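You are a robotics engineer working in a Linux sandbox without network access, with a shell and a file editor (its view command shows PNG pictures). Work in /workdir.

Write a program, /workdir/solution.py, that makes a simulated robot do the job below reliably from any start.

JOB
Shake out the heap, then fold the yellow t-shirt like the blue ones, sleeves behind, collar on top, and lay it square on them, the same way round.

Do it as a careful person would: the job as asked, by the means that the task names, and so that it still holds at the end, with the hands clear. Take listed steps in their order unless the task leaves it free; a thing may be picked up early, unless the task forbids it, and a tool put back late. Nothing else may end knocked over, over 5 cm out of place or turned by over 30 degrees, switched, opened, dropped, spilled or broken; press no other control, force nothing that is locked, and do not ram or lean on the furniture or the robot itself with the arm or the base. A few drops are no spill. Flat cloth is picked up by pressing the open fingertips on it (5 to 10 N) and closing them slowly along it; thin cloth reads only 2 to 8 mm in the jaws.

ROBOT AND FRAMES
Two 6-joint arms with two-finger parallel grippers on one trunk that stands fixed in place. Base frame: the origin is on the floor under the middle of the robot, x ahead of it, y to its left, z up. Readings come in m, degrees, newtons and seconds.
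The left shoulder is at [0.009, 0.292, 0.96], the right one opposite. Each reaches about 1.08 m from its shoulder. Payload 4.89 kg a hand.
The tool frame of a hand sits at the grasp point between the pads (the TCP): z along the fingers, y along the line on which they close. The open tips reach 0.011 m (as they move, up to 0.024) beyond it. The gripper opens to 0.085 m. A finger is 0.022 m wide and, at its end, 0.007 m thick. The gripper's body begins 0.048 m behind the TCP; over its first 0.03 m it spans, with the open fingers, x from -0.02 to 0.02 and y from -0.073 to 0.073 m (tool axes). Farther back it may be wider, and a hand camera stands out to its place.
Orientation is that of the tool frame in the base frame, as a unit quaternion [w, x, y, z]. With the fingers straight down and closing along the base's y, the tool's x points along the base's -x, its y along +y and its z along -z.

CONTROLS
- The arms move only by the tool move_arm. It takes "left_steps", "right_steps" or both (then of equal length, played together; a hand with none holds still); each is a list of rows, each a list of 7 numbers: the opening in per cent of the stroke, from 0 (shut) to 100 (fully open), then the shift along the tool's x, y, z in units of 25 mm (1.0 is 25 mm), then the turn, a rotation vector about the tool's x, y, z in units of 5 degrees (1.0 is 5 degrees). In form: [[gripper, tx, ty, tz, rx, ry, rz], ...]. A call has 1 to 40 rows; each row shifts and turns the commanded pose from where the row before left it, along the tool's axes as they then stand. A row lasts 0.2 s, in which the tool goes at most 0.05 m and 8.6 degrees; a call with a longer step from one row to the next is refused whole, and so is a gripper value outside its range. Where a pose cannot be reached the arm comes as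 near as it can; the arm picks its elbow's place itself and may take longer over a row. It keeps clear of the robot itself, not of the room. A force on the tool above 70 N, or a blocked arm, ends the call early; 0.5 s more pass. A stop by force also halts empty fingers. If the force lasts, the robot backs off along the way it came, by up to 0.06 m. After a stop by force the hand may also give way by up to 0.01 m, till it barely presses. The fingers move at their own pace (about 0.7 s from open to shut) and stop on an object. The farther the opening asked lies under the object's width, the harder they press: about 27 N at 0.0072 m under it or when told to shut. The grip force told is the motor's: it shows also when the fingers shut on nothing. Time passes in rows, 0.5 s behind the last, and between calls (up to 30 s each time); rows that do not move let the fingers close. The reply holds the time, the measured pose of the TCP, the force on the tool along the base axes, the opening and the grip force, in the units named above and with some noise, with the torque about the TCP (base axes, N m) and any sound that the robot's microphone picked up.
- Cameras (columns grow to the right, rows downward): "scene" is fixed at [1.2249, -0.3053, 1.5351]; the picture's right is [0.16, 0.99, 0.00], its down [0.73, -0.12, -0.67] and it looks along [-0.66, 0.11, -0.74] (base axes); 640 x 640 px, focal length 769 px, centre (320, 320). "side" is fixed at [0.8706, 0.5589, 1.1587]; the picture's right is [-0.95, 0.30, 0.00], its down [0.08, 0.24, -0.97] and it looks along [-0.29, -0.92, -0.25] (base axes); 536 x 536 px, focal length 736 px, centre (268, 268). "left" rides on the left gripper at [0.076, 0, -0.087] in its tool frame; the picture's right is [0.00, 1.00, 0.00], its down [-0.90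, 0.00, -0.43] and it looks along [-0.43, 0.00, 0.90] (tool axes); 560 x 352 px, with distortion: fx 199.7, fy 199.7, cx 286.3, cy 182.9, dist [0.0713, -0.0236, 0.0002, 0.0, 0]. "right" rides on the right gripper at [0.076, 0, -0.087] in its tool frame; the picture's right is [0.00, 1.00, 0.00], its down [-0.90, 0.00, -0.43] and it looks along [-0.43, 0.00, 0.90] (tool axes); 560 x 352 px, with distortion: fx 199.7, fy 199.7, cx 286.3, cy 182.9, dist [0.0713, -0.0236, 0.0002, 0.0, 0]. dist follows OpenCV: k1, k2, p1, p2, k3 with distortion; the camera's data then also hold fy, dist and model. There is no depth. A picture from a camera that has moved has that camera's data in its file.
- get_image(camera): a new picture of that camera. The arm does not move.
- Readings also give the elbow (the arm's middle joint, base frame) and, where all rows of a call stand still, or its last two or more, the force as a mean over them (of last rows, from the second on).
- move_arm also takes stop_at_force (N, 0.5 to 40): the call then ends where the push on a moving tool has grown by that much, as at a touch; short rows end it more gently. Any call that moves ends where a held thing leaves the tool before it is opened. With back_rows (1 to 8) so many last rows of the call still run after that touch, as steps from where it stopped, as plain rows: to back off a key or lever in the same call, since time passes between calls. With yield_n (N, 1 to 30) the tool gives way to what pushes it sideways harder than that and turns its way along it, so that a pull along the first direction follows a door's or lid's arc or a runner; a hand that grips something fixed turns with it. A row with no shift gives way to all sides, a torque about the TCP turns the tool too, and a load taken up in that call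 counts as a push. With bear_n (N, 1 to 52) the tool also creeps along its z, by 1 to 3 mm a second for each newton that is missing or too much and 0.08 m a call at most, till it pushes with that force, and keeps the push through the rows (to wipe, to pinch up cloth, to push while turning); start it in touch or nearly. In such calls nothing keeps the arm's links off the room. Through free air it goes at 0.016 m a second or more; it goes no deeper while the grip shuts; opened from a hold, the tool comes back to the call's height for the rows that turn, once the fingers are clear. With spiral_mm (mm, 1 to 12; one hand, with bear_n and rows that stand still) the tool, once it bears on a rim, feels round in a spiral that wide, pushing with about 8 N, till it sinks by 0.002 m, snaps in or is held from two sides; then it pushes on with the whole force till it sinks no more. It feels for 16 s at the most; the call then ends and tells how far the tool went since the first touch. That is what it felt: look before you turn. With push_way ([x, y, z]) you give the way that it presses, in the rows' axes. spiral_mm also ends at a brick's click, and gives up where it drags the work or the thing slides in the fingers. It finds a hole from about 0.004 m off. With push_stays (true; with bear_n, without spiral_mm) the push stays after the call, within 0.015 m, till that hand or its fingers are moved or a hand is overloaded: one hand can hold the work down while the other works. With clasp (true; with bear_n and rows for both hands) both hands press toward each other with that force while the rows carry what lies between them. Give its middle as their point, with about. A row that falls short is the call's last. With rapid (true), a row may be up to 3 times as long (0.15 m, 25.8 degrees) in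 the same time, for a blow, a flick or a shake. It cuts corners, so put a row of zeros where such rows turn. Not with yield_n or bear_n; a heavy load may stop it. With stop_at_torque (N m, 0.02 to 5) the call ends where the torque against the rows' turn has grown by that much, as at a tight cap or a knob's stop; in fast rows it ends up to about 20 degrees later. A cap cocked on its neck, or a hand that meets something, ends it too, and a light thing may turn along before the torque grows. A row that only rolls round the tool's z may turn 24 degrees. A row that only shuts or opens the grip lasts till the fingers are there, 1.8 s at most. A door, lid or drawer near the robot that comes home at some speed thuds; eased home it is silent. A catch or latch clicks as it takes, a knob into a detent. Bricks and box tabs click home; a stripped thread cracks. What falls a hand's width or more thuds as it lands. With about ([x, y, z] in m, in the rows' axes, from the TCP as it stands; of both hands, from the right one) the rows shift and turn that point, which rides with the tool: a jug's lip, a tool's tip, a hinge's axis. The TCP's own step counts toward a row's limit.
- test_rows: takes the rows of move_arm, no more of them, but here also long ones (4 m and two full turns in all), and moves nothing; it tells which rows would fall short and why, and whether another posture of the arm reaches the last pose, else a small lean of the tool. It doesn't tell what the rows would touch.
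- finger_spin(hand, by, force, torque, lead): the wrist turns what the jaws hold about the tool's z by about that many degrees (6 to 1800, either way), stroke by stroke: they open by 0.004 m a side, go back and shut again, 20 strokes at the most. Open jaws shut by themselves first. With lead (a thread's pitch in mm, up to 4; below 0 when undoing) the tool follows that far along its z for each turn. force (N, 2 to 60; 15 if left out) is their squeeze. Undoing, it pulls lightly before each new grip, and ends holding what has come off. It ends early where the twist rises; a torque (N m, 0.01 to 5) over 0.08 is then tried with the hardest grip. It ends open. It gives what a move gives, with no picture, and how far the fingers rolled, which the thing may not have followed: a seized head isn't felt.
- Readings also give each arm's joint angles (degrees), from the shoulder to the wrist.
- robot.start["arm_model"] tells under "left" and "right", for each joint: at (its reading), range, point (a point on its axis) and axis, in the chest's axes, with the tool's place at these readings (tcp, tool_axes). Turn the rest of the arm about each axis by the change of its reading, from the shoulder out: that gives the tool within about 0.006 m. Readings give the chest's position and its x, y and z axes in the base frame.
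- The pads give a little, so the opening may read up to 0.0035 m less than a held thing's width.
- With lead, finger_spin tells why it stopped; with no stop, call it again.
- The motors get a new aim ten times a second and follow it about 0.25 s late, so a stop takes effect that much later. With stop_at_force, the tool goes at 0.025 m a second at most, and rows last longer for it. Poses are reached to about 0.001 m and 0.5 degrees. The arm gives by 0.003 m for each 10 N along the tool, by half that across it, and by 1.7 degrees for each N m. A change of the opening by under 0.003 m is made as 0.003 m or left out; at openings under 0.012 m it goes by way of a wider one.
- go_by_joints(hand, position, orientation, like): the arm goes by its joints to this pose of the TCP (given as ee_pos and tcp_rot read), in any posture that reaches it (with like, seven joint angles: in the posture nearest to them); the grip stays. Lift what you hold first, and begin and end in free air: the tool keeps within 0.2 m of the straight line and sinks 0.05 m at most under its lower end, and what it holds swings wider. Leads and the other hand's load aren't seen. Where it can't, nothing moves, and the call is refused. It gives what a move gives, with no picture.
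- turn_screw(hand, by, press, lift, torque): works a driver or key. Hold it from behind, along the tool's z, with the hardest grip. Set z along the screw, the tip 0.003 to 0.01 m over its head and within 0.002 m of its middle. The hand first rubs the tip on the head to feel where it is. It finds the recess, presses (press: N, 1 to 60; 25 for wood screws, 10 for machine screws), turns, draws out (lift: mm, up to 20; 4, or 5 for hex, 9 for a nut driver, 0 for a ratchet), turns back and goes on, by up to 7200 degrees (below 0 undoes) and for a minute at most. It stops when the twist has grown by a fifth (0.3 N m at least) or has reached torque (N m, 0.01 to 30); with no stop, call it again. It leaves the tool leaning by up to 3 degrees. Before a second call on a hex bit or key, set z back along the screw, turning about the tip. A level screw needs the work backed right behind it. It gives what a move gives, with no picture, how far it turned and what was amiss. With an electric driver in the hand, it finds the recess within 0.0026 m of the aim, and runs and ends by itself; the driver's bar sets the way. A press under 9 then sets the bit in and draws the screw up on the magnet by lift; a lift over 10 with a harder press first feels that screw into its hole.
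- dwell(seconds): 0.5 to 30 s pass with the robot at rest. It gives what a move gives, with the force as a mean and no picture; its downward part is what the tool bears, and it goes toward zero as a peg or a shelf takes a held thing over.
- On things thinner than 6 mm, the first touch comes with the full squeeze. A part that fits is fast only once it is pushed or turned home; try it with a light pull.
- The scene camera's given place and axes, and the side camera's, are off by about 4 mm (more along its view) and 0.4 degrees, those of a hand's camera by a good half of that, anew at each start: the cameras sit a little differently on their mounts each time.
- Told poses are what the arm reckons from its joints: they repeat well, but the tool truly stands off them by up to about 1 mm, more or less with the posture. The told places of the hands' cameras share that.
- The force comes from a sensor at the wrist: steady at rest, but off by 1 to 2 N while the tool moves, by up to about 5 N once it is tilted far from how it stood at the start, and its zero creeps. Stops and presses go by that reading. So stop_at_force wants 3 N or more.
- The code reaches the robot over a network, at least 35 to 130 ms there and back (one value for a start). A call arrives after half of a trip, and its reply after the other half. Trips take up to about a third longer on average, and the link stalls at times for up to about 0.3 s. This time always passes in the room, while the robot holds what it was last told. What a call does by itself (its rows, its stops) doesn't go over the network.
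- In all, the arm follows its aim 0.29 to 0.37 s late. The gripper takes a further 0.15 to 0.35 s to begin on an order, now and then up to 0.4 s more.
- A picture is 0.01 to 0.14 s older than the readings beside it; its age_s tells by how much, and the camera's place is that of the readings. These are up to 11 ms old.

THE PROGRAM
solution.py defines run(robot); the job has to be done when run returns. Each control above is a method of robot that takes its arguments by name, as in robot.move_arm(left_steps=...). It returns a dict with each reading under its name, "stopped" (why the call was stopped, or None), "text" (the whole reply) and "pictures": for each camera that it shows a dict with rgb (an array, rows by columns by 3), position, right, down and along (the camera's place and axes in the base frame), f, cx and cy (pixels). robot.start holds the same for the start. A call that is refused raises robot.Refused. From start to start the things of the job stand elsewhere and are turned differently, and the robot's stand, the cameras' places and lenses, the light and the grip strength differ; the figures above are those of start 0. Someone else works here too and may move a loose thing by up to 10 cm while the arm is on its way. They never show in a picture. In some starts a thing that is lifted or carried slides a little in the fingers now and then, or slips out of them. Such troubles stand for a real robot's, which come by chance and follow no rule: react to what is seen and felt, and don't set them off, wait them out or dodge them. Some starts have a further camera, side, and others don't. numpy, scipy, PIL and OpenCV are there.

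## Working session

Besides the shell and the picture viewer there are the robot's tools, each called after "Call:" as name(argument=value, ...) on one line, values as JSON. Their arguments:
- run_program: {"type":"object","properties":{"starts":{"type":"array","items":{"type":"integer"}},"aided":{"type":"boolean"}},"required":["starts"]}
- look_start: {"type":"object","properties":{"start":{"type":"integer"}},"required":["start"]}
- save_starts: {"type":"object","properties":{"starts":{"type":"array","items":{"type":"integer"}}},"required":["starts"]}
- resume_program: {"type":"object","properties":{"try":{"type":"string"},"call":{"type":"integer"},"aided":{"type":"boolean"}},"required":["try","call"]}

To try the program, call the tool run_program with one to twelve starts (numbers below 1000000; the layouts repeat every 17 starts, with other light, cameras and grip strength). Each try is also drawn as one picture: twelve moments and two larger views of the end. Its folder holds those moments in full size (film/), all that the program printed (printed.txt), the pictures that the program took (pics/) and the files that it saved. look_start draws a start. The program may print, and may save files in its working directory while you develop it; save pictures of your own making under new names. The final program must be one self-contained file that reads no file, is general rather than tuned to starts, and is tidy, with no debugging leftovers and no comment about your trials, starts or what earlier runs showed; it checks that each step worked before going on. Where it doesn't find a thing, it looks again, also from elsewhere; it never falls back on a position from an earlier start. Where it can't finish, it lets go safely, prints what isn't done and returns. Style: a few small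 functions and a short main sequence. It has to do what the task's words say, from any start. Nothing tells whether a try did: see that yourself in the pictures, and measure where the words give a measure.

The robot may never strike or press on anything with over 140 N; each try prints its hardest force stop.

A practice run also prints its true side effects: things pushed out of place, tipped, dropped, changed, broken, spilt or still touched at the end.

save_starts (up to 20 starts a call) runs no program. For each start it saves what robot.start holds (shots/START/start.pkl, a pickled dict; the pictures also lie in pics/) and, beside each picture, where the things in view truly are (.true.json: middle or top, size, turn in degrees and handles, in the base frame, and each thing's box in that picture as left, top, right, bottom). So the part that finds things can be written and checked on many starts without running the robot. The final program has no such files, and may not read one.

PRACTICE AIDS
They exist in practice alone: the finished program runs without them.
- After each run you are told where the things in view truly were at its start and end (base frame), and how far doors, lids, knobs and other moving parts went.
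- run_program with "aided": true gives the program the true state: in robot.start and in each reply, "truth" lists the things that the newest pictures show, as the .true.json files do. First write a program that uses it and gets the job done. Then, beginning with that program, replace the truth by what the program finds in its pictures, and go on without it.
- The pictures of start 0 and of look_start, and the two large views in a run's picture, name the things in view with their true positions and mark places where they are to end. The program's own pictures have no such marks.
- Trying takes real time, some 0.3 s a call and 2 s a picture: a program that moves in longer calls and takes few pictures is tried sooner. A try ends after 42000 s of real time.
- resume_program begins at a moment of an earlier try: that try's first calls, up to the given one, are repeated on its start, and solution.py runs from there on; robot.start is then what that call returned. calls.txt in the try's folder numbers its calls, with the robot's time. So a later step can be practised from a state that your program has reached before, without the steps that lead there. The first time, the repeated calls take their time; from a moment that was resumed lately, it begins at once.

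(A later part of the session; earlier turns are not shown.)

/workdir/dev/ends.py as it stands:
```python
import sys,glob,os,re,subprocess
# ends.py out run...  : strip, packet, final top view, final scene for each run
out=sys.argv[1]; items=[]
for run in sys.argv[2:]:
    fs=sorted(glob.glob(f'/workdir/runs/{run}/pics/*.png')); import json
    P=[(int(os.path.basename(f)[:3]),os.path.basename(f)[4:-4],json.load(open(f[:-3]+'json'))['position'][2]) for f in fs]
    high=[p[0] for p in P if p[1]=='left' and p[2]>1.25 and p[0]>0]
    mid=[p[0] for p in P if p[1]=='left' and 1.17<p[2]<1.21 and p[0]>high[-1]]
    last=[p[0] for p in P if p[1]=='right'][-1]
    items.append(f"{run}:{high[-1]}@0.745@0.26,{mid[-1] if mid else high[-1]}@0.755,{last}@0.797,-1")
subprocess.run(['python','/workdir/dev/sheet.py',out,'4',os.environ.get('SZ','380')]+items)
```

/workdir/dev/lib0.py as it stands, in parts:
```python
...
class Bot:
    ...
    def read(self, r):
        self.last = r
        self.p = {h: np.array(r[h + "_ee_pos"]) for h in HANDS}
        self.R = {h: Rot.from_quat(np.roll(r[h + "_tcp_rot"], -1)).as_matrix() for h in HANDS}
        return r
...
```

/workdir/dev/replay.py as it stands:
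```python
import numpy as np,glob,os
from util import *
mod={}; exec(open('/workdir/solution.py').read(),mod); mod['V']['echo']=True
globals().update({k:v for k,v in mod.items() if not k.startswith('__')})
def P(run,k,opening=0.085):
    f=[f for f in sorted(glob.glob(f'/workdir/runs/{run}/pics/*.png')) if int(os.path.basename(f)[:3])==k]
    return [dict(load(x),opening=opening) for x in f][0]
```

```bash
cd /workdir/dev; cat job.py
```

```text
# ---------------------------------------------------------------- the job

AHEAD = np.array([1.0, 0.0])
CUFF_SPAN = 0.39                                    # a little less than the shirt measures between the held cuffs
HEM_MARK, SLEEVE_MARK, TOP_MARK = 0.022, 0.3, 0.38  # distances from the hem at which the sides are taken
NEAREST = 0.34                                      # nearer than this, both hands abreast meet the robot
ROLL = 0.055                                        # height at which the collar is drawn over the shirt
DRAWN_BY_LIFT = ((0.01, 0.036, 0.069, 0.11, 0.21), (0.04, 0.1, 0.15, 0.2, 0.3))  # how far the hem follows the lifted collar


def survey(arms):
    """The pile, and where the shirt lies. Tells the arms that a wall may stand right behind the shirt."""
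    pictures = look(arms, (0.6, -0.05), left=above((0.55, 0.3), 0.58), right=above((0.55, -0.15), 0.58))
    shirt = footprint(pictures, 0.02) or footprint(look(arms, (0.55, 0.6), left=above((0.55, 0.6), 0.58)), 0.02)
    if not shirt:
        raise Trouble("the yellow shirt is not to be seen")
    pile = find_pile(arms, bluest(pictures, np.array([0.55, 0.0])))
    shirt = see_shirt(arms, shirt["middle"], height=0.02)
    wall = max(0.87, GRID[shirt["mask"]][:, 0].max())
    log("wall", wall)  # DEV
    arms.blocks["wall"] = (np.array([wall + 0.5, 0]), AHEAD, np.array([0.5, 2]), TABLE + 0.18)
    return pile, shirt["middle"]


def find_pile(arms, place):
    """Look at the blue shirts from straight above, and tell the arms of them."""
    for height in (0.42, 0.42, 0.5, 0.58, 0.5):
        pictures = look(arms, place, right=above(place - (0.02, 0), height))
        pile = pile_in(pictures)
        if pile and np.linalg.norm(pile["middle"] - place) < 0.025:
            arms.blocks["pile"] = (pile["middle"], pile["along"], np.array([pile["length"], pile["width"]]) / 2, TABLE + PILE_HEIGHT + 0.016)
            log("pile", pile["middle"], pile["along"], pile["length"], pile["width"])  # DEV
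            return pile
        place = bluest(pictures, place)
    raise Trouble("the blue shirts are not to be seen")


def see_shirt(arms, place, eye=0.56, height=0.003):
    """The whole shirt, seen from above."""
    for eye in (eye, 0.56, 0.62):
        hand = "left" if place[1] > -0.05 else "right"
        shirt = footprint(look(arms, place, **{hand: above(place - (0.08 * eye, 0), eye)}), height)
        if shirt and shirt["whole"]:
            return shirt
        place = shirt["middle"] - (0.03, 0) if shirt else place
    raise Trouble("the yellow shirt is not to be seen")


def lane_beside(pile):
    """The line to the left of the pile on which the spread shirt, sleeves near and hem far, has room."""
    x, y = pile["outline"].T
    least = np.max(y + np.where(x < 0.52, 0.22, 0.172))
    return max(0.2, least + np.interp(least, (0.4, 0.55), (0.04, 0)))


def corner_spot(corner):
    return dict(at=corner["at"] + 0.028 * corner["inward"], way=left_of(corner["inward"]), slide=0.005, play=80, tilt=0, height=0.003, opening=0.034)


def corners_to_lift(shirt, pile, heaped):
    """A left and a right corner off the pile: of a heap those farthest apart, else those on the side of the sleeves."""
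    corners = [c for c in corners_of(shirt["mask"]) if beside(pile, corner_spot(c)["at"]) > 0.015] if shirt else []
    pairs = [(a, b) for a in corners for b in corners if a["at"][1] > b["at"][1] and np.linalg.norm(a["at"] - b["at"]) > 0.1]
    if not pairs:
        raise Trouble("no corners of the shirt are to be seen")

    def merit(pair):
        a, b = (corner["at"] for corner in pair)
        return np.linalg.norm(a - b) + 0.02 * sum(corner["likeness"] for corner in pair) - (0 if heaped else 0.6 * (a[0] + b[0]))

    return max(pairs, key=merit)


def shake_out(arms, place, pile, heaped):
    """Lift the shirt by two corners, spread it, shake it and trail it down toward the robot; gives its place."""
    shirt = footprint(look(arms, place, left=above(place + (-0.08, 0.13), 0.33), right=above(place + (-0.03, -0.15), 0.33))) if heaped \
        else see_shirt(arms, place, height=0.008)
    pair, lane = corners_to_lift(shirt, pile, heaped), lane_beside(pile)
    log("corners", pair)  # DEV
    pinch(arms, dict(shirt, heaped=True), {hand: corner_spot(corner) for hand, corner in zip(HANDS, pair)})
    hang = abreast(0.6, lane, 0.44, min(CUFF_SPAN, span_of(arms) + 0.1 * heaped), **UPRIGHT)
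    for hand, corner, other in zip(HANDS, pair, (-90, 90)):
        hang[hand]["yaw"] = np.clip(arms.pose[hand]["yaw"] + wrap(other - heading(corner["inward"])), -90, 110)
    arms.move({h: dict(at=arms.at(h) + (0.25 * (0.6 - arms.at(h)[0]), 0, 0.28)) for h in HANDS}, hang)
    span = stretch(arms, CUFF_SPAN)
    high, low = (dict(abreast(0.6, lane, height, span), rigid=True) for height in (0.44, 0.33))
    arms.move(low, low, high, high, low, low, high, high, rapid=True)
    arms.move(abreast(0.67, lane, 0.31, span, **UPRIGHT), abreast(0.365, lane, 0.025, span, **UPRIGHT))
    release(arms, HANDS, opening=0.045)
    return np.array([0.48, lane])


def lay_out(arms, shirt, hem, lane):
    """Lift the shirt by the corners of its hem till it hangs free and trail it out flat, away from the robot; gives its place."""
    ends = hem["corners"]
    pinch(arms, shirt, {hand: dict(edge_spot(end + 0.015 * unit(other - end), hem["along"], play=50), yaw=yaw)
                        for hand, end, other, yaw in zip(HANDS, ends, ends[::-1], (-90, -100))})
    span = span_of(arms)
    yaws = {h: arms.pose[h]["yaw"] + wrap(90 - heading(ends[0] - ends[1])) for h in HANDS}
    limits = {turn: min(0.79, farthest(arms, lane, dict(yaws, right=yaws["right"] + turn))) for turn in (0, -10, -20, -30, 10)}
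    turn = max(limits, key=lambda turn: limits[turn] - 0.0012 * abs(turn))
    limit, yaws["right"] = limits[turn], yaws["right"] + turn
    end = min(0.755, limit - 0.01)
    log("hem end", end, turn)  # DEV
    hang = {hand: dict(pose, yaw=yaws[hand]) for hand, pose in abreast(max(0.27, end - 0.44), lane, 0.47, span, **UPRIGHT).items()}
    arms.move(abreast(max(0.4, between(arms)[0] - 0.08), lane, 0.25, span, **UPRIGHT), hang)
    if V.pop("drop", 0): arms.move(dict(right=dict(grip=0.03), rows=3)); arms.move(dict(right=dict(grip=0.0), rows=3)); raise Missed("test drop")  # DEV
    arms.move(shifted(arms, (0, 0), -0.05, rows=2), abreast(end - 0.06, lane, 0.035, span, **UPRIGHT))
    arms.move(dict(abreast(end, lane, 0.009, span, **UPRIGHT), step=0.03))
    release(arms, HANDS, AHEAD, wipe=min(0.02, limit - end - 0.008))
    return np.array([end - 0.2, lane])


def lies_flat(shirt, hem):
    """Whether the shirt lies on its face with all of its body spread out."""
    mask, middle, along = shirt["mask"], hem["middle"], hem["along"]
    log("flat", shirt["prints"], along, extent(mask, middle, along, 0.08), cover(mask, middle, along, (0.015, 0.36), (-0.135, 0.135)))  # DEV
    return not shirt["prints"] and along @ AHEAD < -0.9 and extent(mask, middle, along, 0.08) > 0.4 \
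        and cover(mask, middle, along, (0.015, 0.36), (-0.135, 0.135)) > 0.98


def spread(arms, place, pile):
    """Shake the shirt out and lay it flat on its face beside the pile; gives its place and its width."""
    lay_outs_left = 0
    for _ in range(8):
        shirt = see_shirt(arms, place)
        hem, place = find_hem(shirt), shirt["middle"]
        log("area", shirt["mask"].sum() * CELL ** 2, "hem", bool(hem))  # DEV
        if hem and lies_flat(shirt, hem):
            return place, 2 * hem["half"]
        try:
            if hem and lay_outs_left:
                place, lay_outs_left = lay_out(arms, shirt, hem, lane_beside(pile)), lay_outs_left - 1
            else:
                place, lay_outs_left = shake_out(arms, place, pile, heaped=shirt["mask"].sum() * CELL ** 2 < 0.055), 2
        except Missed as missed:
            log("missed", missed)  # DEV
            let_go(arms)
    raise Trouble("the shirt would not lie flat")


def fold_in(arms, place, pile, side, mark, guide):
    """Turn in the left (1) or right (-1) edge at mark from the hem, if the shirt is wider there than the pile.

    It is measured from the opposite edge. guide holds how far that runs straight, how far it lies from the middle,
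    and how much farther the hem is tucked in, so that it ends hidden under the shoulders."""
    shirt = see_shirt(arms, place)
    corner, along = side_edge(shirt["mask"], -side * left_of(AHEAD), np.linspace(0.04, guide["length"], 7))
    out = -side * left_of(along)
    hem = corner + guide["half"] * out
    hem += (0.1 - extent(shirt["mask"], hem + 0.1 * along, -along)) * along
    cells = GRID[shirt["mask"]] - hem
    root = hem + max(mark, cells[np.argmax(cells @ (out - along))] @ along + 0.02) * along
    reach, line = extent(shirt["mask"], root, out), pile["width"] / 2
    log("fold in", side, mark, "hem", hem, along, "beyond", round(reach - line, 4))  # DEV
    if reach < line + (0.012 if mark == HEM_MARK else 0.02):
        return
    while beside(pile, root + reach * out) < 0.046 and reach > line + 0.05:
        reach -= CELL
    line -= guide["tuck"] if mark == HEM_MARK else V.get("top_in", 0.005)
    target = min(2 * line - reach, 0.4 * reach + 0.6 * line - 0.054)
    turn_over(arms, shirt, root + reach * out, hem + mark * along + target * out, -out, 0.013 if mark == HEM_MARK else 0.02)


def fold_sides(arms, place, pile, body):
    """Turn each sleeve onto the back, then the hem's corner on its side, then whatever still stands out."""
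    guides = {-1: dict(length=0.2, half=body / 2, tuck=0.012), 1: dict(length=0.34, half=pile["width"] / 2 - 0.003, tuck=0.019)}
    for side, guide in guides.items():
        for mark in (SLEEVE_MARK, HEM_MARK, TOP_MARK, SLEEVE_MARK, HEM_MARK):
            retried(fold_in, arms, place, pile, side, mark, guide)


def end_spots(shirt, band, bite, aside, height):
    """Spots for the two hands on the near end of the band."""
    way = band["along"]
    middle, _, _ = middle_line(shirt["mask"], band["middle"] - (band["length"] / 2 - 0.04) * way, way, (0, 0.02, 0.04, 0.06))
    lines = [middle + side * aside * left_of(way) for side in (1, -1)]
    reach = [extent(shirt["mask"], line, -way) for line in lines]
    return {hand: dict(edge_spot(line - max(reach) * way, way, bite + np.ptp(reach), height, 40, 6), yaw=yaw)
            for hand, line, yaw in zip(HANDS, lines, (-90, 90))}


def slide_ahead(arms, place):
    """If the collar lies too near the robot for both hands, draw the shirt ahead under the left hand's fingertips."""
    band = band_of(see_shirt(arms, place)["mask"], AHEAD)
    way = band["along"]
    short = NEAREST + 0.035 - (band["middle"] - band["length"] / 2 * way)[0]
    if short > 0.04:
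        spot = dict(at=band["middle"] + (band["length"] / 2 - 0.05) * way, way=left_of(way), slide=0, play=0, tilt=0, height=0, opening=STROKE)
        start = hover(arms, dict(left=spot), 0.08)["left"]["at"]
        arms.move(dict(left=dict(at=start), step=0.03, rigid=True))
        arms.move(dict(left={}, rows=5, rigid=True), dict(left=dict(at=start + np.append(short * way, 0)), step=0.015, rigid=True), bear_n=4)
        arms.move(dict(left=dict(at=arms.at("left") + 0.08 * UP), rigid=True))


def lower_half(arms, way):
    """The middle of the hem, and how far the fold's right end leads its left; each hand's camera sees the edge on its side."""
    corners, folds = [], []
    for hand, out in zip(HANDS, (left_of(way), -left_of(way))):
        mask, _, seen = shirt_in(arms.picture(hand), 0.007)
        u, v = ((GRID[mask] - between(arms)) @ np.c_[way, out]).T
        u, v = (values[(np.abs(u) < 0.3) & (np.abs(v - 0.09) < 0.05)] for values in (u, v))
        if (u > 0).sum() * CELL ** 2 < 0.0002:
            raise Missed("the hem is not where it should be")
        rim = u[v > v.max() - 0.04]
        for ends, sign in ((corners, 1), (folds, -1)):
            edge = v[sign * u > np.max(sign * rim) - 0.04].max()
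            ends.append(between(arms) + sign * np.max(sign * u[v > edge - 0.025]) * way + edge * out)
        if not seen[cell_of(folds[-1] - 0.01 * way - 0.025 * out)] or not seen[cell_of(folds[-1] - 0.01 * way)]:
            folds.pop()
    log("hem seen from", between(arms), "middle", np.mean(corners, 0), "askew", round((corners[1] - corners[0]) @ way, 3), "lead", round((folds[1] - folds[0]) @ way, 4) if len(folds) == 2 else None)  # DEV
    if abs((corners[1] - corners[0]) @ way) > 0.06:
        raise Missed("the hem is not where it should be")
    return np.mean(corners, 0), np.clip((folds[1] - folds[0]) @ way, -0.015, 0.015) if len(folds) == 2 else 0


def fold_top(arms, place):
    """Draw the hem within reach and roll the collar half over it, low so that the sleeves stay in; gives the packet's place."""
    shirt = see_shirt(arms, place)
    band = band_of(shirt["mask"], AHEAD)
    log("band", band)  # DEV
    if V.pop("again", 0): raise Trouble("test restart")  # DEV
    if band["length"] < 0.39 or np.abs(band["widths"] - 0.172).max() > 0.04:
        raise Trouble("the sides are not folded in evenly")
    way, hem = band["along"], band["middle"] + band["length"] / 2 * band["along"]
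    pinch(arms, shirt, end_spots(shirt, band, 0.036, 0.07, 0.003))
    grips = {h: arms.at(h)[:2] - between(arms) for h in HANDS}

    def over(point, height):
        return dict({h: dict(at=above(point + grip, height), **UPRIGHT) for h, grip in grips.items()}, step=0.03)

    limit = farthest(arms, hem[1], {h: arms.pose[h]["yaw"] for h in HANDS}) - 0.035
    excess = max(0, hem[0] - limit + 0.01)
    pull = np.clip(between(arms)[0] - NEAREST, 0, excess)
    turn, slack, hem = between(arms) - pull * way, max(excess - pull, 0.04), hem - excess * way
    log("top limit", limit, "excess", excess, "pull", pull)  # DEV

    def rolling(point, least):
        return over(point, max(least, np.interp((point - turn) @ way, (0, slack - 0.01), (slack, ROLL))))

    arms.move(over(turn, 0.04), over(turn, np.interp(excess - pull, *DRAWN_BY_LIFT)), over(turn, slack), rolling(turn + 0.03 * way, ROLL))
    for ahead, height in ((0.17, ROLL), (0.1, V.get("mid", 0.095)), (0.04, V.get("last", 0.09))):
        arms.move(rolling(hem - ahead * way, height))
        hem, lead = lower_half(arms, way)
        grips.update({h: grips[h] + side * V.get("gain", 0.4) * lead * way for h, side in zip(HANDS, (1, -1))})
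    end = hem - max(0, hem[0] - limit - 0.015) * way + V.get("over", -0.008) * way
    arms.move(over(end - 0.01 * way, V.get("down", 0.055)), over(end, V.get("low", 0.018)))
    release(arms, HANDS, way, wipe=0.02 - max(0, end[0] - limit), opening=0.022)
    return end - 0.07 * way


def stack(arms, place, pile):
    """Lift the packet by its fold and trail it onto the pile, from the pile's collar to its fold; gives the pile."""
    shirt = see_shirt(arms, place, 0.45, 0.012)
    band = band_of(shirt["mask"], AHEAD)
    log("packet", band, shirt["prints"])  # DEV
    if not shirt["prints"] or band["length"] > 0.28 or band["width"] > 0.24:
        raise Trouble("the top is not folded over as it should be")
    way, length = band["along"], band["length"]
    pinch(arms, shirt, end_spots(shirt, band, 0.034, 0.064, 0.006))
    axes = np.c_[way, left_of(way)]
    held = {h: dict(at=(arms.at(h)[:2] - between(arms)) @ axes + (0, (between(arms) - band["middle"]) @ left_of(way)),
                    yaw=arms.pose[h]["yaw"] - heading(way)) for h in HANDS}

    def over_pile(ahead, height, **rest):
        axes = np.c_[pile["along"], left_of(pile["along"])]
        return dict({h: dict(at=above(pile["middle"] + axes @ (grip["at"] + (ahead, 0)), PILE_HEIGHT + height),
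                             yaw=grip["yaw"] + heading(pile["along"]), **UPRIGHT) for h, grip in held.items()}, **rest)

    hang, end = length - 0.025, V.get("end_in", 0.037) - length / 2
    arms.move(shifted(arms, 0.08 * way, 0.14), shifted(arms, 0.1 * way, hang + 0.08), over_pile(length / 2 + 0.05, hang + 0.035))
    now = pile_in([arms.picture(hand) for hand in HANDS])
    log("pile now", now and (now["middle"] - pile["middle"], heading(now["along"]) - heading(pile["along"]), now["length"], now["width"]))  # DEV
    if now and np.linalg.norm(now["middle"] - pile["middle"]) > 0.025:
        pile = dict(now, along=np.sign(now["along"] @ pile["along"]) * now["along"])
        arms.move(over_pile(length / 2 + 0.05, hang + 0.035))
    arms.move(over_pile(length / 2 + 0.05, hang - 0.015, step=0.03), over_pile(length / 2 - 0.04, hang - 0.025, step=0.03),
              over_pile(end + 0.03, 0.05, step=0.03), over_pile(end, 0.018, step=0.02))
    release(arms, HANDS, -pile["along"], wipe=0.015, opening=0.03)
    return pile


def report(arms, pile):
    """Look at the shirt on the pile and say whether it lies as it should."""
    shirt = footprint(look(arms, pile["middle"], right=above(pile["middle"] - (0.03, 0), 0.42)), PILE_HEIGHT + 0.016)
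    if not shirt or not shirt["prints"]:
        raise Trouble("the shirt does not lie face up on the pile")
    box = box_of(shirt["mask"], pile["along"])
    shift = (box["middle"] - pile["middle"]) @ np.c_[pile["along"], left_of(pile["along"])]
    larger = np.array([box["length"] - pile["length"], box["width"] - pile["width"]])
    print("off", shift, "size", round(box["length"], 3), round(box["width"], 3), "fill", round(shirt["mask"].sum() * CELL ** 2 / box["length"] / box["width"], 3))  # DEV
    arms.picture("scene")  # DEV
    edges, size = np.max(np.abs(shift) + np.abs(larger) / 2), np.abs(larger).max()
    print("Done:" if max(edges, size) <= 0.025 else "Not done neatly:",
          f"the shirt lies folded on the pile, its edges within {100 * edges:.1f} cm and its size within {100 * size:.1f} cm of the pile's.")


def do_job(arms, pile, place):
    place, body = spread(arms, place, pile)
    fold_sides(arms, place, pile, body)
    slide_ahead(arms, place)
    place = retried(fold_top, arms, place)
    report(arms, retried(stack, arms, place, find_pile(arms, pile["middle"])))


def run(robot):
    setup(robot)  # DEV
    arms, pile = Arms(robot), None
    for _ in range(3):
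        try:
            pile, place = (pile, np.array([0.55, lane_beside(pile)])) if pile else survey(arms)
            return do_job(arms, pile, place)
        except (Trouble, robot.Refused) as trouble:
            print(f"A step failed: {trouble}.")
            log("trouble", trouble)  # DEV
            let_go(arms)
            if V.get("once", 1): return arms.picture("scene")  # DEV
    print("Not done: the yellow shirt does not lie folded on the blue ones.")
```

```bash
cd /workdir/dev; ls ../runs | tail -14; cat lg.sh; tail -28 ../runs/022_start84727/log.txt | cut -c1-260; python packets.py 022; python packets.py 021; python packets.py 020
```

```text
021_start948779
021_start973246
022_start338891
022_start362429
022_start476423
022_start510114
022_start594288
022_start609289
022_start625036
022_start669719
022_start787467
022_start802782
022_start84727
022_start890038
for r in "$@"; do echo == $r; grep -v "^\[" /workdir/runs/$r/log.txt | grep -v "   pic\|truth\|changed\|corners\|^layout\|^pile \[\|^area\|infeas" | sed 's/np.float64//g; s/array//g' | sed -E 's/([0-9]\.[0-9]{3})[0-9]+/\1/g; s/  +/ /g' | awk '/^fold in/{printf "%s/%s:%s ", $3,$4,$NF; f=1; next} f{print ""; f=0} {print}' | cut -c1-230; done
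   truth right {'centre': [0.458, 0.567, 0.764], 'top_z': 0.843, 'own_corners': [[0.547, 0.574, 0.755], [0.55, 0.55, 0.758], [0.459, 0.577, 0.762], [0.449, 0.61, 0.749]], 'lies_open': 0.22, 'neck': [0.505, 0.559, 0.835]}
hem seen from [0.52 0.56] middle [0.559 0.559] askew 0.001 lead None
[ 4475s  177.2]  4r l:[0.557, 0.625, 0.758] y-92 l[0, 0] w2.3 F[-1.4, 0.1, 3.5] r:[0.546, 0.493, 0.758] y118 l[18, 24] w2.3 F[1.9, 1.0, 0.1] 
[ 4563s  179.4]  7r l:[0.588, 0.624, 0.816] y-92 l[0, 0] w22.4 F[-0.4, -0.4, 0.0] r:[0.577, 0.493, 0.817] y118 l[18, 30] w22.4 F[2.9, 0.8, -2.8] 
[ 4605s  184.2] 20r l:[0.451, 0.799, 1.099] y0 l[0, 0] w85.1 F[0.3, 0.0, 0.4] r:[0.594, 0.23, 1.043] y-30 l[-3, 4] w85.1 F[0.8, 1.0, -0.2] 
   truth right {'centre': [0.47, 0.567, 0.756], 'top_z': 0.784, 'own_corners': [[0.547, 0.577, 0.755], [0.553, 0.557, 0.755], [0.465, 0.576, 0.762], [0.45, 0.609, 0.748]], 'lies_open': 0.24, 'neck': [0.579, 0.56, 0.745]}
pile [0.554 0.261] [0.926 0.379] 0.2137377668619156 0.1798721660375595
[ 4616s  188.0] 14r l:[0.516, 0.562, 1.074] y-0 l[-2, 0] w85.1 F[0.5, 0.2, -0.1] r:[0.452, -0.35, 1.1] y0 l[0, 0] w85.1 F[-0.1, 0.2, 0.0] 
   truth left {'centre': [0.47, 0.567, 0.756], 'top_z': 0.784, 'own_corners': [[0.547, 0.577, 0.755], [0.553, 0.557, 0.755], [0.465, 0.576, 0.762], [0.45, 0.609, 0.748]], 'lies_open': 0.24, 'neck': [0.579, 0.56, 0.745]}
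packet {'middle': array([0.481, 0.561]), 'along': array([0.999, 0.035]), 'length': np.float64(0.2234586722943423), 'width': np.float64(0.1720123698013975), 'widths': array([0.176, 0.174, 0.172, 0.172, 0.17 , 0.168, 0.164, 0.162, 0.162])} [array([0.482, 0.535])
[ 4629s  193.1] 20r l:[0.384, 0.622, 0.823] y-88 l[6, 0] w38.0 F[0.3, 0.1, 0.2] r:[0.384, 0.496, 0.826] y112 l[0, 16] w38.0 F[0.3, 1.1, -0.5] 
   truth left {'centre': [0.47, 0.567, 0.756], 'top_z': 0.784, 'own_corners': [[0.547, 0.577, 0.755], [0.553, 0.557, 0.755], [0.465, 0.576, 0.762], [0.45, 0.609, 0.748]], 'lies_open': 0.24, 'neck': [0.579, 0.56, 0.745]}
   changed 5.2e-05 seen 0.9663716814159292
   truth right {'centre': [0.47, 0.567, 0.756], 'top_z': 0.784, 'own_corners': [[0.547, 0.577, 0.755], [0.553, 0.557, 0.755], [0.465, 0.576, 0.762], [0.45, 0.609, 0.748]], 'lies_open': 0.24, 'neck': [0.579, 0.56, 0.745]}
   changed 0.0 seen 1.0
[ 4668s  195.1]  4r l:[0.384, 0.622, 0.746] y-88 l[6, 0] w38.0 F[-0.1, -0.6, 3.1] r:[0.387, 0.495, 0.749] y112 l[0, 16] w38.3 F[1.6, 1.1, 0.1] 
[ 4782s  197.0]  6r l:[0.401, 0.623, 0.748] y-88 l[6, 0] w6.3 F[-2.0, -0.5, 8.8] r:[0.402, 0.504, 0.749] y112 l[0, 16] w6.9 F[-1.0, 1.1, 6.2] 
[ 4918s  199.4]  8r l:[0.501, 0.625, 1.023] y-88 l[0, 0] w5.9 F[-0.1, -0.1, -0.7] r:[0.502, 0.506, 1.023] y112 l[12, 36] w6.3 F[1.4, 0.4, -2.8] 
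[ 5086s  202.4]  7r l:[0.679, 0.382, 1.014] y-68 l[0, 0] w5.9 F[0.7, 0.0, -1.2] r:[0.723, 0.272, 1.013] y132 l[12, 18] w6.3 F[1.3, 0.9, -1.6] 
   truth left {'centre': [0.713, 0.327, 0.934], 'top_z': 1.035, 'own_corners': [[0.698, 0.335, 0.841], [0.742, 0.283, 0.833], [0.707, 0.33, 0.885], [0.678, 0.365, 0.945]], 'lies_open': 0.1, 'neck': [0.745, 0.323, 0.831]}
   truth right {'centre': [0.713, 0.327, 0.934], 'top_z': 1.035, 'own_corners': [[0.698, 0.335, 0.841], [0.741, 0.283, 0.833], [0.707, 0.33, 0.885], [0.678, 0.365, 0.945]], 'lies_open': 0.1, 'neck': [0.745, 0.323, 0.83]}
pile now (array([ 0.01 , -0.005]), np.float64(-0.44057655334472656), 0.2074387480020523, 0.19219711017608643)
[ 5290s  206.2]  8r l:[0.562, 0.335, 0.913] y-68 l[0, 0] w5.9 F[-0.3, -0.2, -0.1] r:[0.604, 0.222, 0.913] y132 l[-2, 4] w6.3 F[0.6, 0.5, -0.1] 
[ 5377s  208.3]  7r l:[0.463, 0.293, 0.798] y-68 l[0, 0] w5.9 F[0.8, 0.3, 1.3] r:[0.505, 0.181, 0.8] y132 l[-6, 0] w6.3 F[1.1, 0.6, 1.3] 
[ 5440s  210.5]  7r l:[0.434, 0.283, 0.858] y-68 l[0, 0] w30.0 F[0.4, -0.2, 0.2] r:[0.476, 0.169, 0.859] y132 l[-6, 0] w30.4 F[0.4, 0.2, 0.2] 
[ 5452s  215.5] 21r l:[0.452, 0.8, 1.099] y0 l[0, 0] w85.1 F[0.1, 0.0, -0.3] r:[0.587, 0.229, 1.043] y-30 l[-2, 3] w84.8 F[0.9, 0.1, -0.3] 
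   truth right {'centre': [0.554, 0.262, 0.795], 'top_z': 0.818, 'own_corners': [[0.618, 0.304, 0.803], [0.666, 0.244, 0.79], [0.607, 0.288, 0.798], [0.522, 0.301, 0.791]], 'lies_open': 0.27, 'neck': [0.653, 0.295, 0.784]}
   truth scene {'centre': [0.554, 0.262, 0.795], 'top_z': 0.818, 'own_corners': [[0.618, 0.304, 0.803], [0.666, 0.244, 0.79], [0.607, 0.288, 0.798], [0.522, 0.301, 0.791]], 'lies_open': 0.27, 'neck': [0.653, 0.295, 0.784]}
022_start338891 L13 y0.31 strip   1.1 hem   2.7 top  -7.5 w0.162 | packet   2.6 fold  -2.8 foldside -0.007 w0.163 | final w0.175 fold-axis  -3.4 | grips ['4.0', '1.3'] ['-89', '91'] [0.02, 0.02]
022_start362429 L 6 y0.43 strip  -1.6 hem  -2.0 top  -1.2 w0.172 | packet  -1.1 fold   0.6 foldside -0.007 w0.175 | final w0.176 fold-axis   1.0 | grips ['3.6', '3.9'] ['-92', '88'] [0.04, 0.04]
022_start476423 L15 y0.19 strip  -0.8 hem   0.4 top  -2.9 w0.172 | packet  -1.5 fold  -0.0 foldside -0.008 w0.171 | final w0.181 fold-axis  -0.6 | grips ['3.1', '3.7'] ['-91', '89'] [0.04, 0.04]
022_start510114 L12 y0.54 strip   0.6 hem  -0.2 top   1.0 w0.172 | packet   0.4 fold   1.8 foldside -0.010 w0.170 | final w0.189 fold-axis   3.1 | grips ['4.0', '2.5'] ['-89', '111'] [0.19, 0.05]
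022_start594288 L 2 y0.42 strip   2.2 hem   1.6 top   0.7 w0.171 | packet  -1.5 fold   1.0 foldside -0.002 w0.174 | final w0.190 fold-axis   5.7 | grips ['5.3', '5.7'] ['-88', '92'] [0.04, 0.04]
022_start609289 L 9 y0.43 strip  -2.8 hem   1.8 top  -2.6 w0.169 | packet  -4.0 fold  -2.2 foldside  0.001 w0.172 | final w0.191 fold-axis   8.1 | grips ['3.2', '6.0'] ['-93', '87'] [0.04, 0.04]
022_start625036 L14 y0.42 strip  -2.4 hem  -0.7 top  -2.9 w0.170 | packet   0.8 fold   2.9 foldside -0.016 w0.174 | final w0.185 fold-axis  -3.2 | grips ['3.9', '4.3'] ['-92', '98'] [0.03, 0.03]
022_start669719 L 4 y0.33 strip  -4.3 hem  -6.5 top  -4.0 w0.169 | packet  -4.1 fold  -4.8 foldside  0.005 w0.172 | final w0.177 fold-axis  -3.0 | grips ['4.3', '4.9'] ['-104', '86'] [0.02, 0.02]
022_start787467 L10 y0.21 strip  -2.2 hem  -0.6 top  -3.6 w0.166 | packet  -0.5 fold   0.0 foldside  0.002 w0.174 | final w0.182 fold-axis  -2.1 | grips ['4.1', '6.8'] ['-92', '88'] [0.03, 0.03]
022_start802782 L 8 y0.46 strip  -2.5 hem   2.6 top  -2.3 w0.169 | packet   1.6 fold   2.7 foldside -0.012 w0.172 | final w0.187 fold-axis   1.8 | grips ['4.6', '5.9'] ['-93', '87'] [0.1, 0.08]
022_start84727 L16 y0.56 strip  -1.6 hem  -2.4 top  -2.5 w0.171 | packet   2.0 fold   1.6 foldside -0.006 w0.172 | final w0.204 fold-axis   7.9 | grips ['5.6', '2.3'] ['-92', '118'] [0.25, 0.06]
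022_start890038 L 3 y0.42 strip  -4.6 hem  -0.0 top  -2.6 w0.164 | packet  -4.3 fold  -3.7 foldside  0.003 w0.166 | final w0.165 fold-axis   1.2 | grips ['3.5', '6.4'] ['-95', '85'] [0.04, 0.04]
021_start292565 L12 y0.54 strip  -4.8 hem  -2.5 top  -9.1 w0.186 | packet  -7.7 fold  -5.8 foldside  0.002 w0.192 | final w0.199 fold-axis  12.5 | grips ['5.6', '2.4'] ['-95', '115'] [0.19, 0.06]
021_start325284 L 6 y0.41 strip  -1.4 hem  -3.4 top  -8.0 w0.177 | packet  -3.0 fold  -2.6 foldside  0.001 w0.195 | final w0.199 fold-axis   1.8 | grips ['3.9', '8.1'] ['-91', '89'] [0.05, 0.05]
021_start467346 L16 y0.57 strip   1.1 hem   3.3 top  -4.9 w0.180 | packet  -0.7 fold   4.1 foldside  0.007 w0.202 | final w0.225 fold-axis  15.5 | grips ['2.8', '3.6'] ['-89', '101'] [0.28, 0.07]
021_start511085 L14 y0.42 strip  -0.1 hem  -6.3 top  -1.8 w0.174 | packet  -0.3 fold   1.8 foldside -0.004 w0.188 | final w0.199 fold-axis  -1.9 | grips ['3.6', '7.1'] ['-90', '90'] [0.03, 0.03]
021_start544860 L10 y0.19 strip  -3.7 hem  -1.8 top  -2.8 w0.170 | packet  -2.3 fold  -5.2 foldside  0.000 w0.181 | final w0.183 fold-axis  -4.3 | grips ['6.0', '3.6'] ['-94', '86'] [0.02, 0.02]
021_start55610 L 3 y0.42 strip   2.6 hem  -0.7 top   0.4 w0.181 | packet   5.6 fold   6.4 foldside -0.031 w0.201 | final w0.203 fold-axis   6.5 | grips ['6.0', '3.6'] ['-87', '93'] [0.06, 0.05]
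021_start623186 L 0 y0.20 strip  -4.6 hem  -5.9 top -10.1 w0.176 | packet  -7.8 fold  -6.8 foldside  0.007 w0.191 | final w0.184 fold-axis   2.5 | grips ['2.8', '3.1'] ['-95', '85'] [0.03, 0.03]
021_start656868 L 5 y0.51 strip   2.0 hem  -0.7 top  -1.0 w0.182 | packet   1.8 fold   1.3 foldside -0.000 w0.183 | final w0.218 fold-axis   8.6 | grips ['5.7', '4.0'] ['-88', '102'] [0.17, 0.05]
021_start718609 L 2 y0.42 strip   1.1 hem   2.2 top  -6.9 w0.189 | packet  -1.2 fold   5.3 foldside -0.002 w0.200 | final w0.215 fold-axis  10.7 | grips ['5.9', '4.8'] ['-89', '91'] [0.04, 0.04]
021_start724480 L 8 y0.46 strip  -0.3 hem   4.9 top  -4.5 w0.178 | packet  -2.7 fold   0.3 foldside  0.015 w0.197 | final w0.203 fold-axis   2.8 | grips ['4.0', '8.0'] ['-90', '90'] [0.11, 0.09]
021_start948779 L 9 y0.43 strip  -1.5 hem  -1.9 top  -4.5 w0.172 | packet  -2.1 fold  -0.0 foldside -0.003 w0.195 | final w0.201 fold-axis   6.5 | grips ['2.7', '4.4'] ['-92', '98'] [0.04, 0.04]
021_start973246 L13 y0.33 strip   4.3 hem   2.9 top  -3.3 w0.175 | packet   0.5 fold   6.1 foldside -0.001 w0.195 | final w0.214 fold-axis  10.2 | grips ['3.6', '3.2'] ['-86', '94'] [0.04, 0.04]
020_start193505 L11 y0.34 strip  -2.0 hem  -3.0 top  -6.2 w0.174 | packet  -0.6 fold   0.6 foldside -0.008 w0.178 | final w0.187 fold-axis  -0.7 | grips ['4.8', '6.4'] ['-92', '88'] [0.04, 0.04]
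020_start211445 L16 y0.55 strip   0.2 hem  -0.6 top  -1.4 w0.182 | packet   6.7 fold   6.4 foldside -0.019 w0.185 | final w0.189 fold-axis   3.0 | grips ['4.1', '4.4'] ['-90', '110'] [0.26, 0.06]
020_start427708 L 5 y0.51 strip  -1.3 hem   1.9 top  -2.0 w0.177 | packet   1.3 fold  -0.4 foldside -0.004 w0.180 | final w0.217 fold-axis  12.8 | grips ['3.2', '5.6'] ['-91', '99'] [0.15, 0.06]
020_start484162 L 2 y0.42 strip   0.2 hem   5.1 top  -0.8 w0.182 | packet   0.8 fold   2.9 foldside -0.012 w0.186 | final w0.198 fold-axis   4.1 | grips ['3.2', '4.8'] ['-90', '90'] [0.04, 0.04]
020_start509969 L 3 y0.42 strip   4.1 hem   6.0 top   1.9 w0.179 | packet   0.6 fold   6.8 foldside -0.006 w0.181 | final w0.195 fold-axis   6.9 | grips ['3.2', '6.5'] ['-86', '94'] [0.07, 0.07]
020_start530630 L 9 y0.42 strip   0.4 hem  -4.7 top   0.0 w0.188 | packet   4.7 fold   8.7 foldside -0.024 w0.208 | final w0.222 fold-axis  10.6 | grips ['6.0', '4.1'] ['-90', '90'] [0.04, 0.04]
020_start545259 L 1 y0.48 strip   1.2 hem   1.6 top   1.9 w0.172 | packet   1.3 fold   0.4 foldside  0.007 w0.171 | final w0.183 fold-axis   3.1 | grips ['6.3', '3.5'] ['-89', '91'] [0.16, 0.06]
020_start621952 L 7 y0.20 strip   0.5 hem   0.4 top   0.0 w0.177 | packet   1.8 fold   4.1 foldside -0.011 w0.179 | final w0.189 fold-axis  -4.8 | grips ['4.0', '6.4'] ['-90', '90'] [0.05, 0.05]
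020_start707178 L12 y0.55 strip   3.0 hem   1.2 top   1.6 w0.178 | packet   6.5 fold   9.1 foldside -0.005 w0.177 | final w0.197 fold-axis   8.7 | grips ['4.4', '4.4'] ['-87', '113'] [0.25, 0.07]
020_start707386 L16 y0.54 strip  -7.1 hem  -0.2 top  -7.3 w0.183 | packet   3.1 fold   6.5 foldside -0.023 w0.202 | final w0.225 fold-axis   9.8 | grips ['2.9', '4.7'] ['-87', '113'] [0.2, 0.07]
020_start763907 L12 y0.55 strip  -0.9 hem   1.6 top  -1.0 w0.181 | packet   2.5 fold   1.6 foldside  0.003 w0.184 | final w0.196 fold-axis   5.6 | grips ['3.8', '5.3'] ['-91', '109'] [0.24, 0.07]
020_start873167 L13 y0.33 strip  -2.0 hem  -0.5 top  -5.4 w0.182 | packet  -0.8 fold  -1.6 foldside -0.018 w0.175 | final w0.192 fold-axis   0.2 | grips ['3.6', '7.2'] ['-92', '88'] [0.04, 0.04]
```

```bash
cd /workdir/dev; cat packets.py; SZ=330 python ends.py /tmp/e.png 022_start84727 022_start609289 022_start594288 020_start427708 022_start510114
```

```text
from replay import *
import sys,re,json
for d in sorted(sum([glob.glob(f'/workdir/runs/{p}_start*') for p in sys.argv[1:]],[])):
    run=os.path.basename(d); T=open(d+'/log.txt').read()
    if '\npacket' not in T: continue
    fs=sorted(glob.glob(d+'/pics/*.png'))
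    Q=[(int(os.path.basename(f)[:3]),os.path.basename(f)[4:-4],json.load(open(f[:-3]+'json'))['position'][2]) for f in fs]
    high=[p[0] for p in Q if p[1]=='left' and p[2]>1.25 and p[0]>0]
    mid=[p[0] for p in Q if p[1]=='left' and 1.17<p[2]<1.21 and p[0]>high[-1]]
    if not mid: continue
    s=footprint([P(run,high[-1])])['mask']; b=band_of(s,AHEAD)
    k=footprint([P(run,mid[-1])],0.012)['mask']; c=band_of(k,AHEAD)
    def endang(m,b,sg):
        v=np.linspace(-0.06,0.06,7); e=[extent(m,b['middle']+x*left_of(b['along']),sg*b['along'],0.006) for x in v]
        return -sg*np.degrees(np.arctan(np.polyfit(v,e,1)[0]))+heading(b['along'])
    after=T[T.rindex('\nband'):]; L=[l for l in after.split('\n') if l.startswith('[')]
    w=re.findall(r'w(\d+\.\d)',L[2]); y=re.findall(r' y(-?\d+)',L[2])
    ex=re.search(r'excess (\S+) pull (\S+)',after)
    fold=c['middle']-c['length']/2*c['along']; side=(fold-b['middle'])@left_of(b['along'])
    f=footprint([P(run,[p[0] for p in Q if p[1]=='right'][-1])],0.058)['mask']; g=band_of(f,AHEAD)
    print(run,'L%2d'%(int(run[9:])%17),f"y{b['middle'][1]:.2f} strip {heading(b['along']):5.1f} hem {endang(s,b,1):5.1f} top {endang(s,b,-1):5.1f} w{b['width']:.3f} | packet {heading(c['along']):5.1f} fold {endang(k,c,-1):5.1f} foldside {side:6.3f} w{c['width']:.3f} | final w{g['width']:.3f} fold-axis {endang(f,g,-1)-heading(g['along']):5.1f} | grips",w,y, ex and [round(float(x),2) for x in ex.groups()])
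```

View /tmp/e.png

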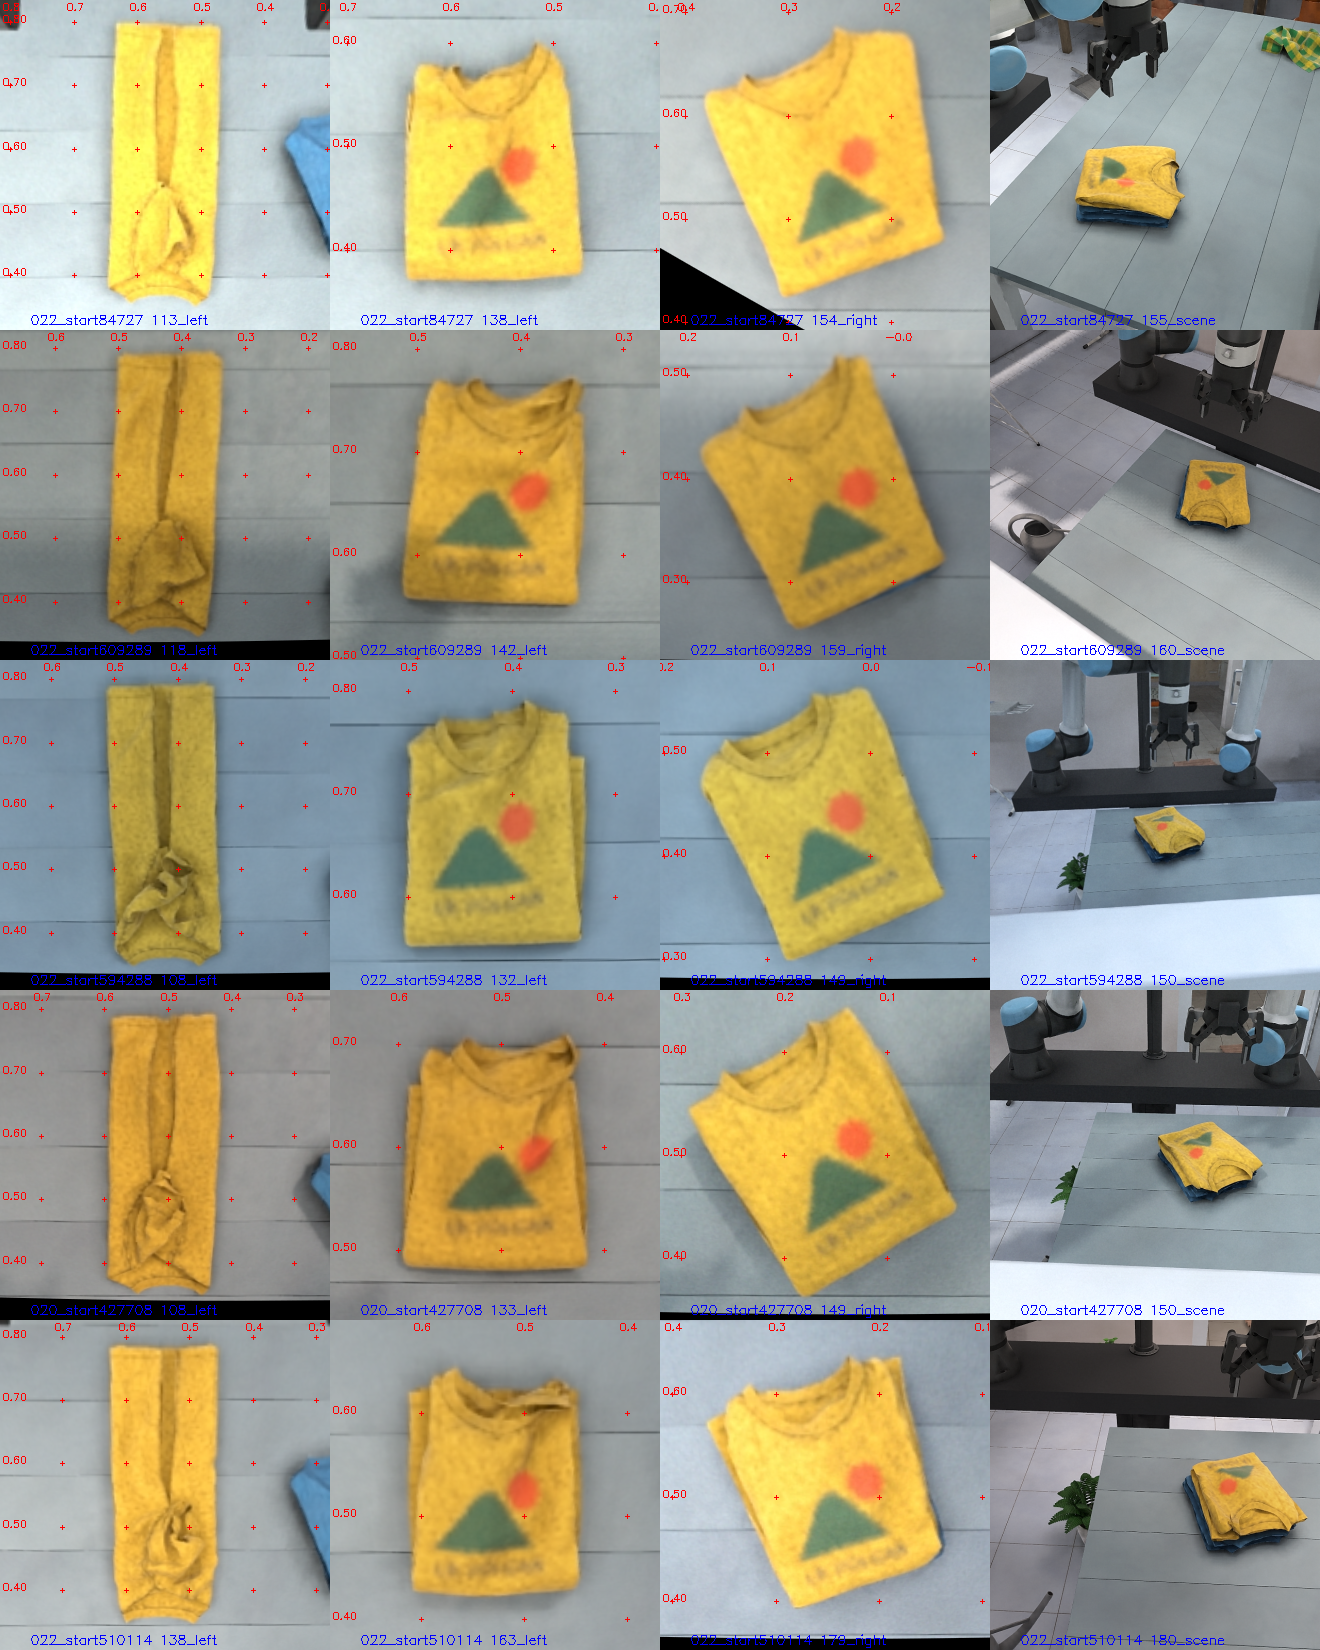

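```bash
cd /workdir/dev; cat > /tmp/t9.py <<'E'
import sys; sys.path.insert(0,'/workdir/dev')
src=open('/workdir/solution.py').read()
m={}; exec(src,m); m['V']['echo']=1
import numpy as np
A=m['abreast']
for yaw in (112,100,90):
  for x,y,h in [(0.40,0.565,0.01),(0.48,0.565,0.15),(0.44,0.565,0.15),(0.40,0.565,0.15),(0.5,0.565,0.284),(0.45,0.565,0.284),(0.40,0.565,0.284),(0.5,0.52,0.284),(0.45,0.52,0.284),(0.45,0.54,0.2),(0.5,0.48,0.284)]:
    p=A(x,y,h,0.12,lean=np.zeros(2)); p['left']['yaw']=-88.;p['right']['yaw']=float(yaw)
    try:
        r=m['with_reachable_leans'](p,m['HANDS'],{})
        print(yaw,x,y,h,r['left']['lean'],r['right']['lean'])
    except Exception as e: print(yaw,x,y,h,e)
E
python /tmp/t9.py
```

```text
112 0.4 0.565 0.01 [0. 0.] [ 0. 18.]
112 0.48 0.565 0.15 [0. 0.] [12. 24.]
112 0.44 0.565 0.15 [0. 0.] [ 0. 24.]
112 0.4 0.565 0.15 [ 0. -6.] [ 6. 18.]
112 0.5 0.565 0.284 [0. 0.] [ 6. 36.]
112 0.45 0.565 0.284 [0. 0.] [12. 30.]
112 0.4 0.565 0.284 [0. 0.] [12. 24.]
112 0.5 0.52 0.284 [0. 0.] [12. 24.]
112 0.45 0.52 0.284 [0. 0.] [12. 18.]
112 0.45 0.54 0.2 [ 0. -6.] [12. 18.]
112 0.5 0.48 0.284 [0. 0.] [ 6. 18.]
100 0.4 0.565 0.01 [0. 0.] [ 0. 18.]
100 0.48 0.565 0.15 [0. 0.] [12. 24.]
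100 0.44 0.565 0.15 [0. 0.] [ 0. 24.]
100 0.4 0.565 0.15 [ 0. -6.] [ 6. 18.]
100 0.5 0.565 0.284 [0. 0.] [ 6. 36.]
100 0.45 0.565 0.284 [0. 0.] [12. 30.]
100 0.4 0.565 0.284 [0. 0.] [12. 24.]
100 0.5 0.52 0.284 [0. 0.] [12. 24.]
100 0.45 0.52 0.284 [0. 0.] [12. 18.]
100 0.45 0.54 0.2 [ 0. -6.] [12. 18.]
100 0.5 0.48 0.284 [0. 0.] [ 6. 18.]
90 0.4 0.565 0.01 [0. 0.] [ 0. 18.]
90 0.48 0.565 0.15 [0. 0.] [12. 24.]
90 0.44 0.565 0.15 [0. 0.] [ 0. 24.]
90 0.4 0.565 0.15 [ 0. -6.] [ 6. 18.]
90 0.5 0.565 0.284 [0. 0.] [ 6. 36.]
90 0.45 0.565 0.284 [0. 0.] [12. 30.]
90 0.4 0.565 0.284 [0. 0.] [12. 24.]
90 0.5 0.52 0.284 [0. 0.] [12. 24.]
90 0.45 0.52 0.284 [0. 0.] [12. 18.]
90 0.45 0.54 0.2 [ 0. -6.] [12. 18.]
90 0.5 0.48 0.284 [0. 0.] [ 6. 18.]
```

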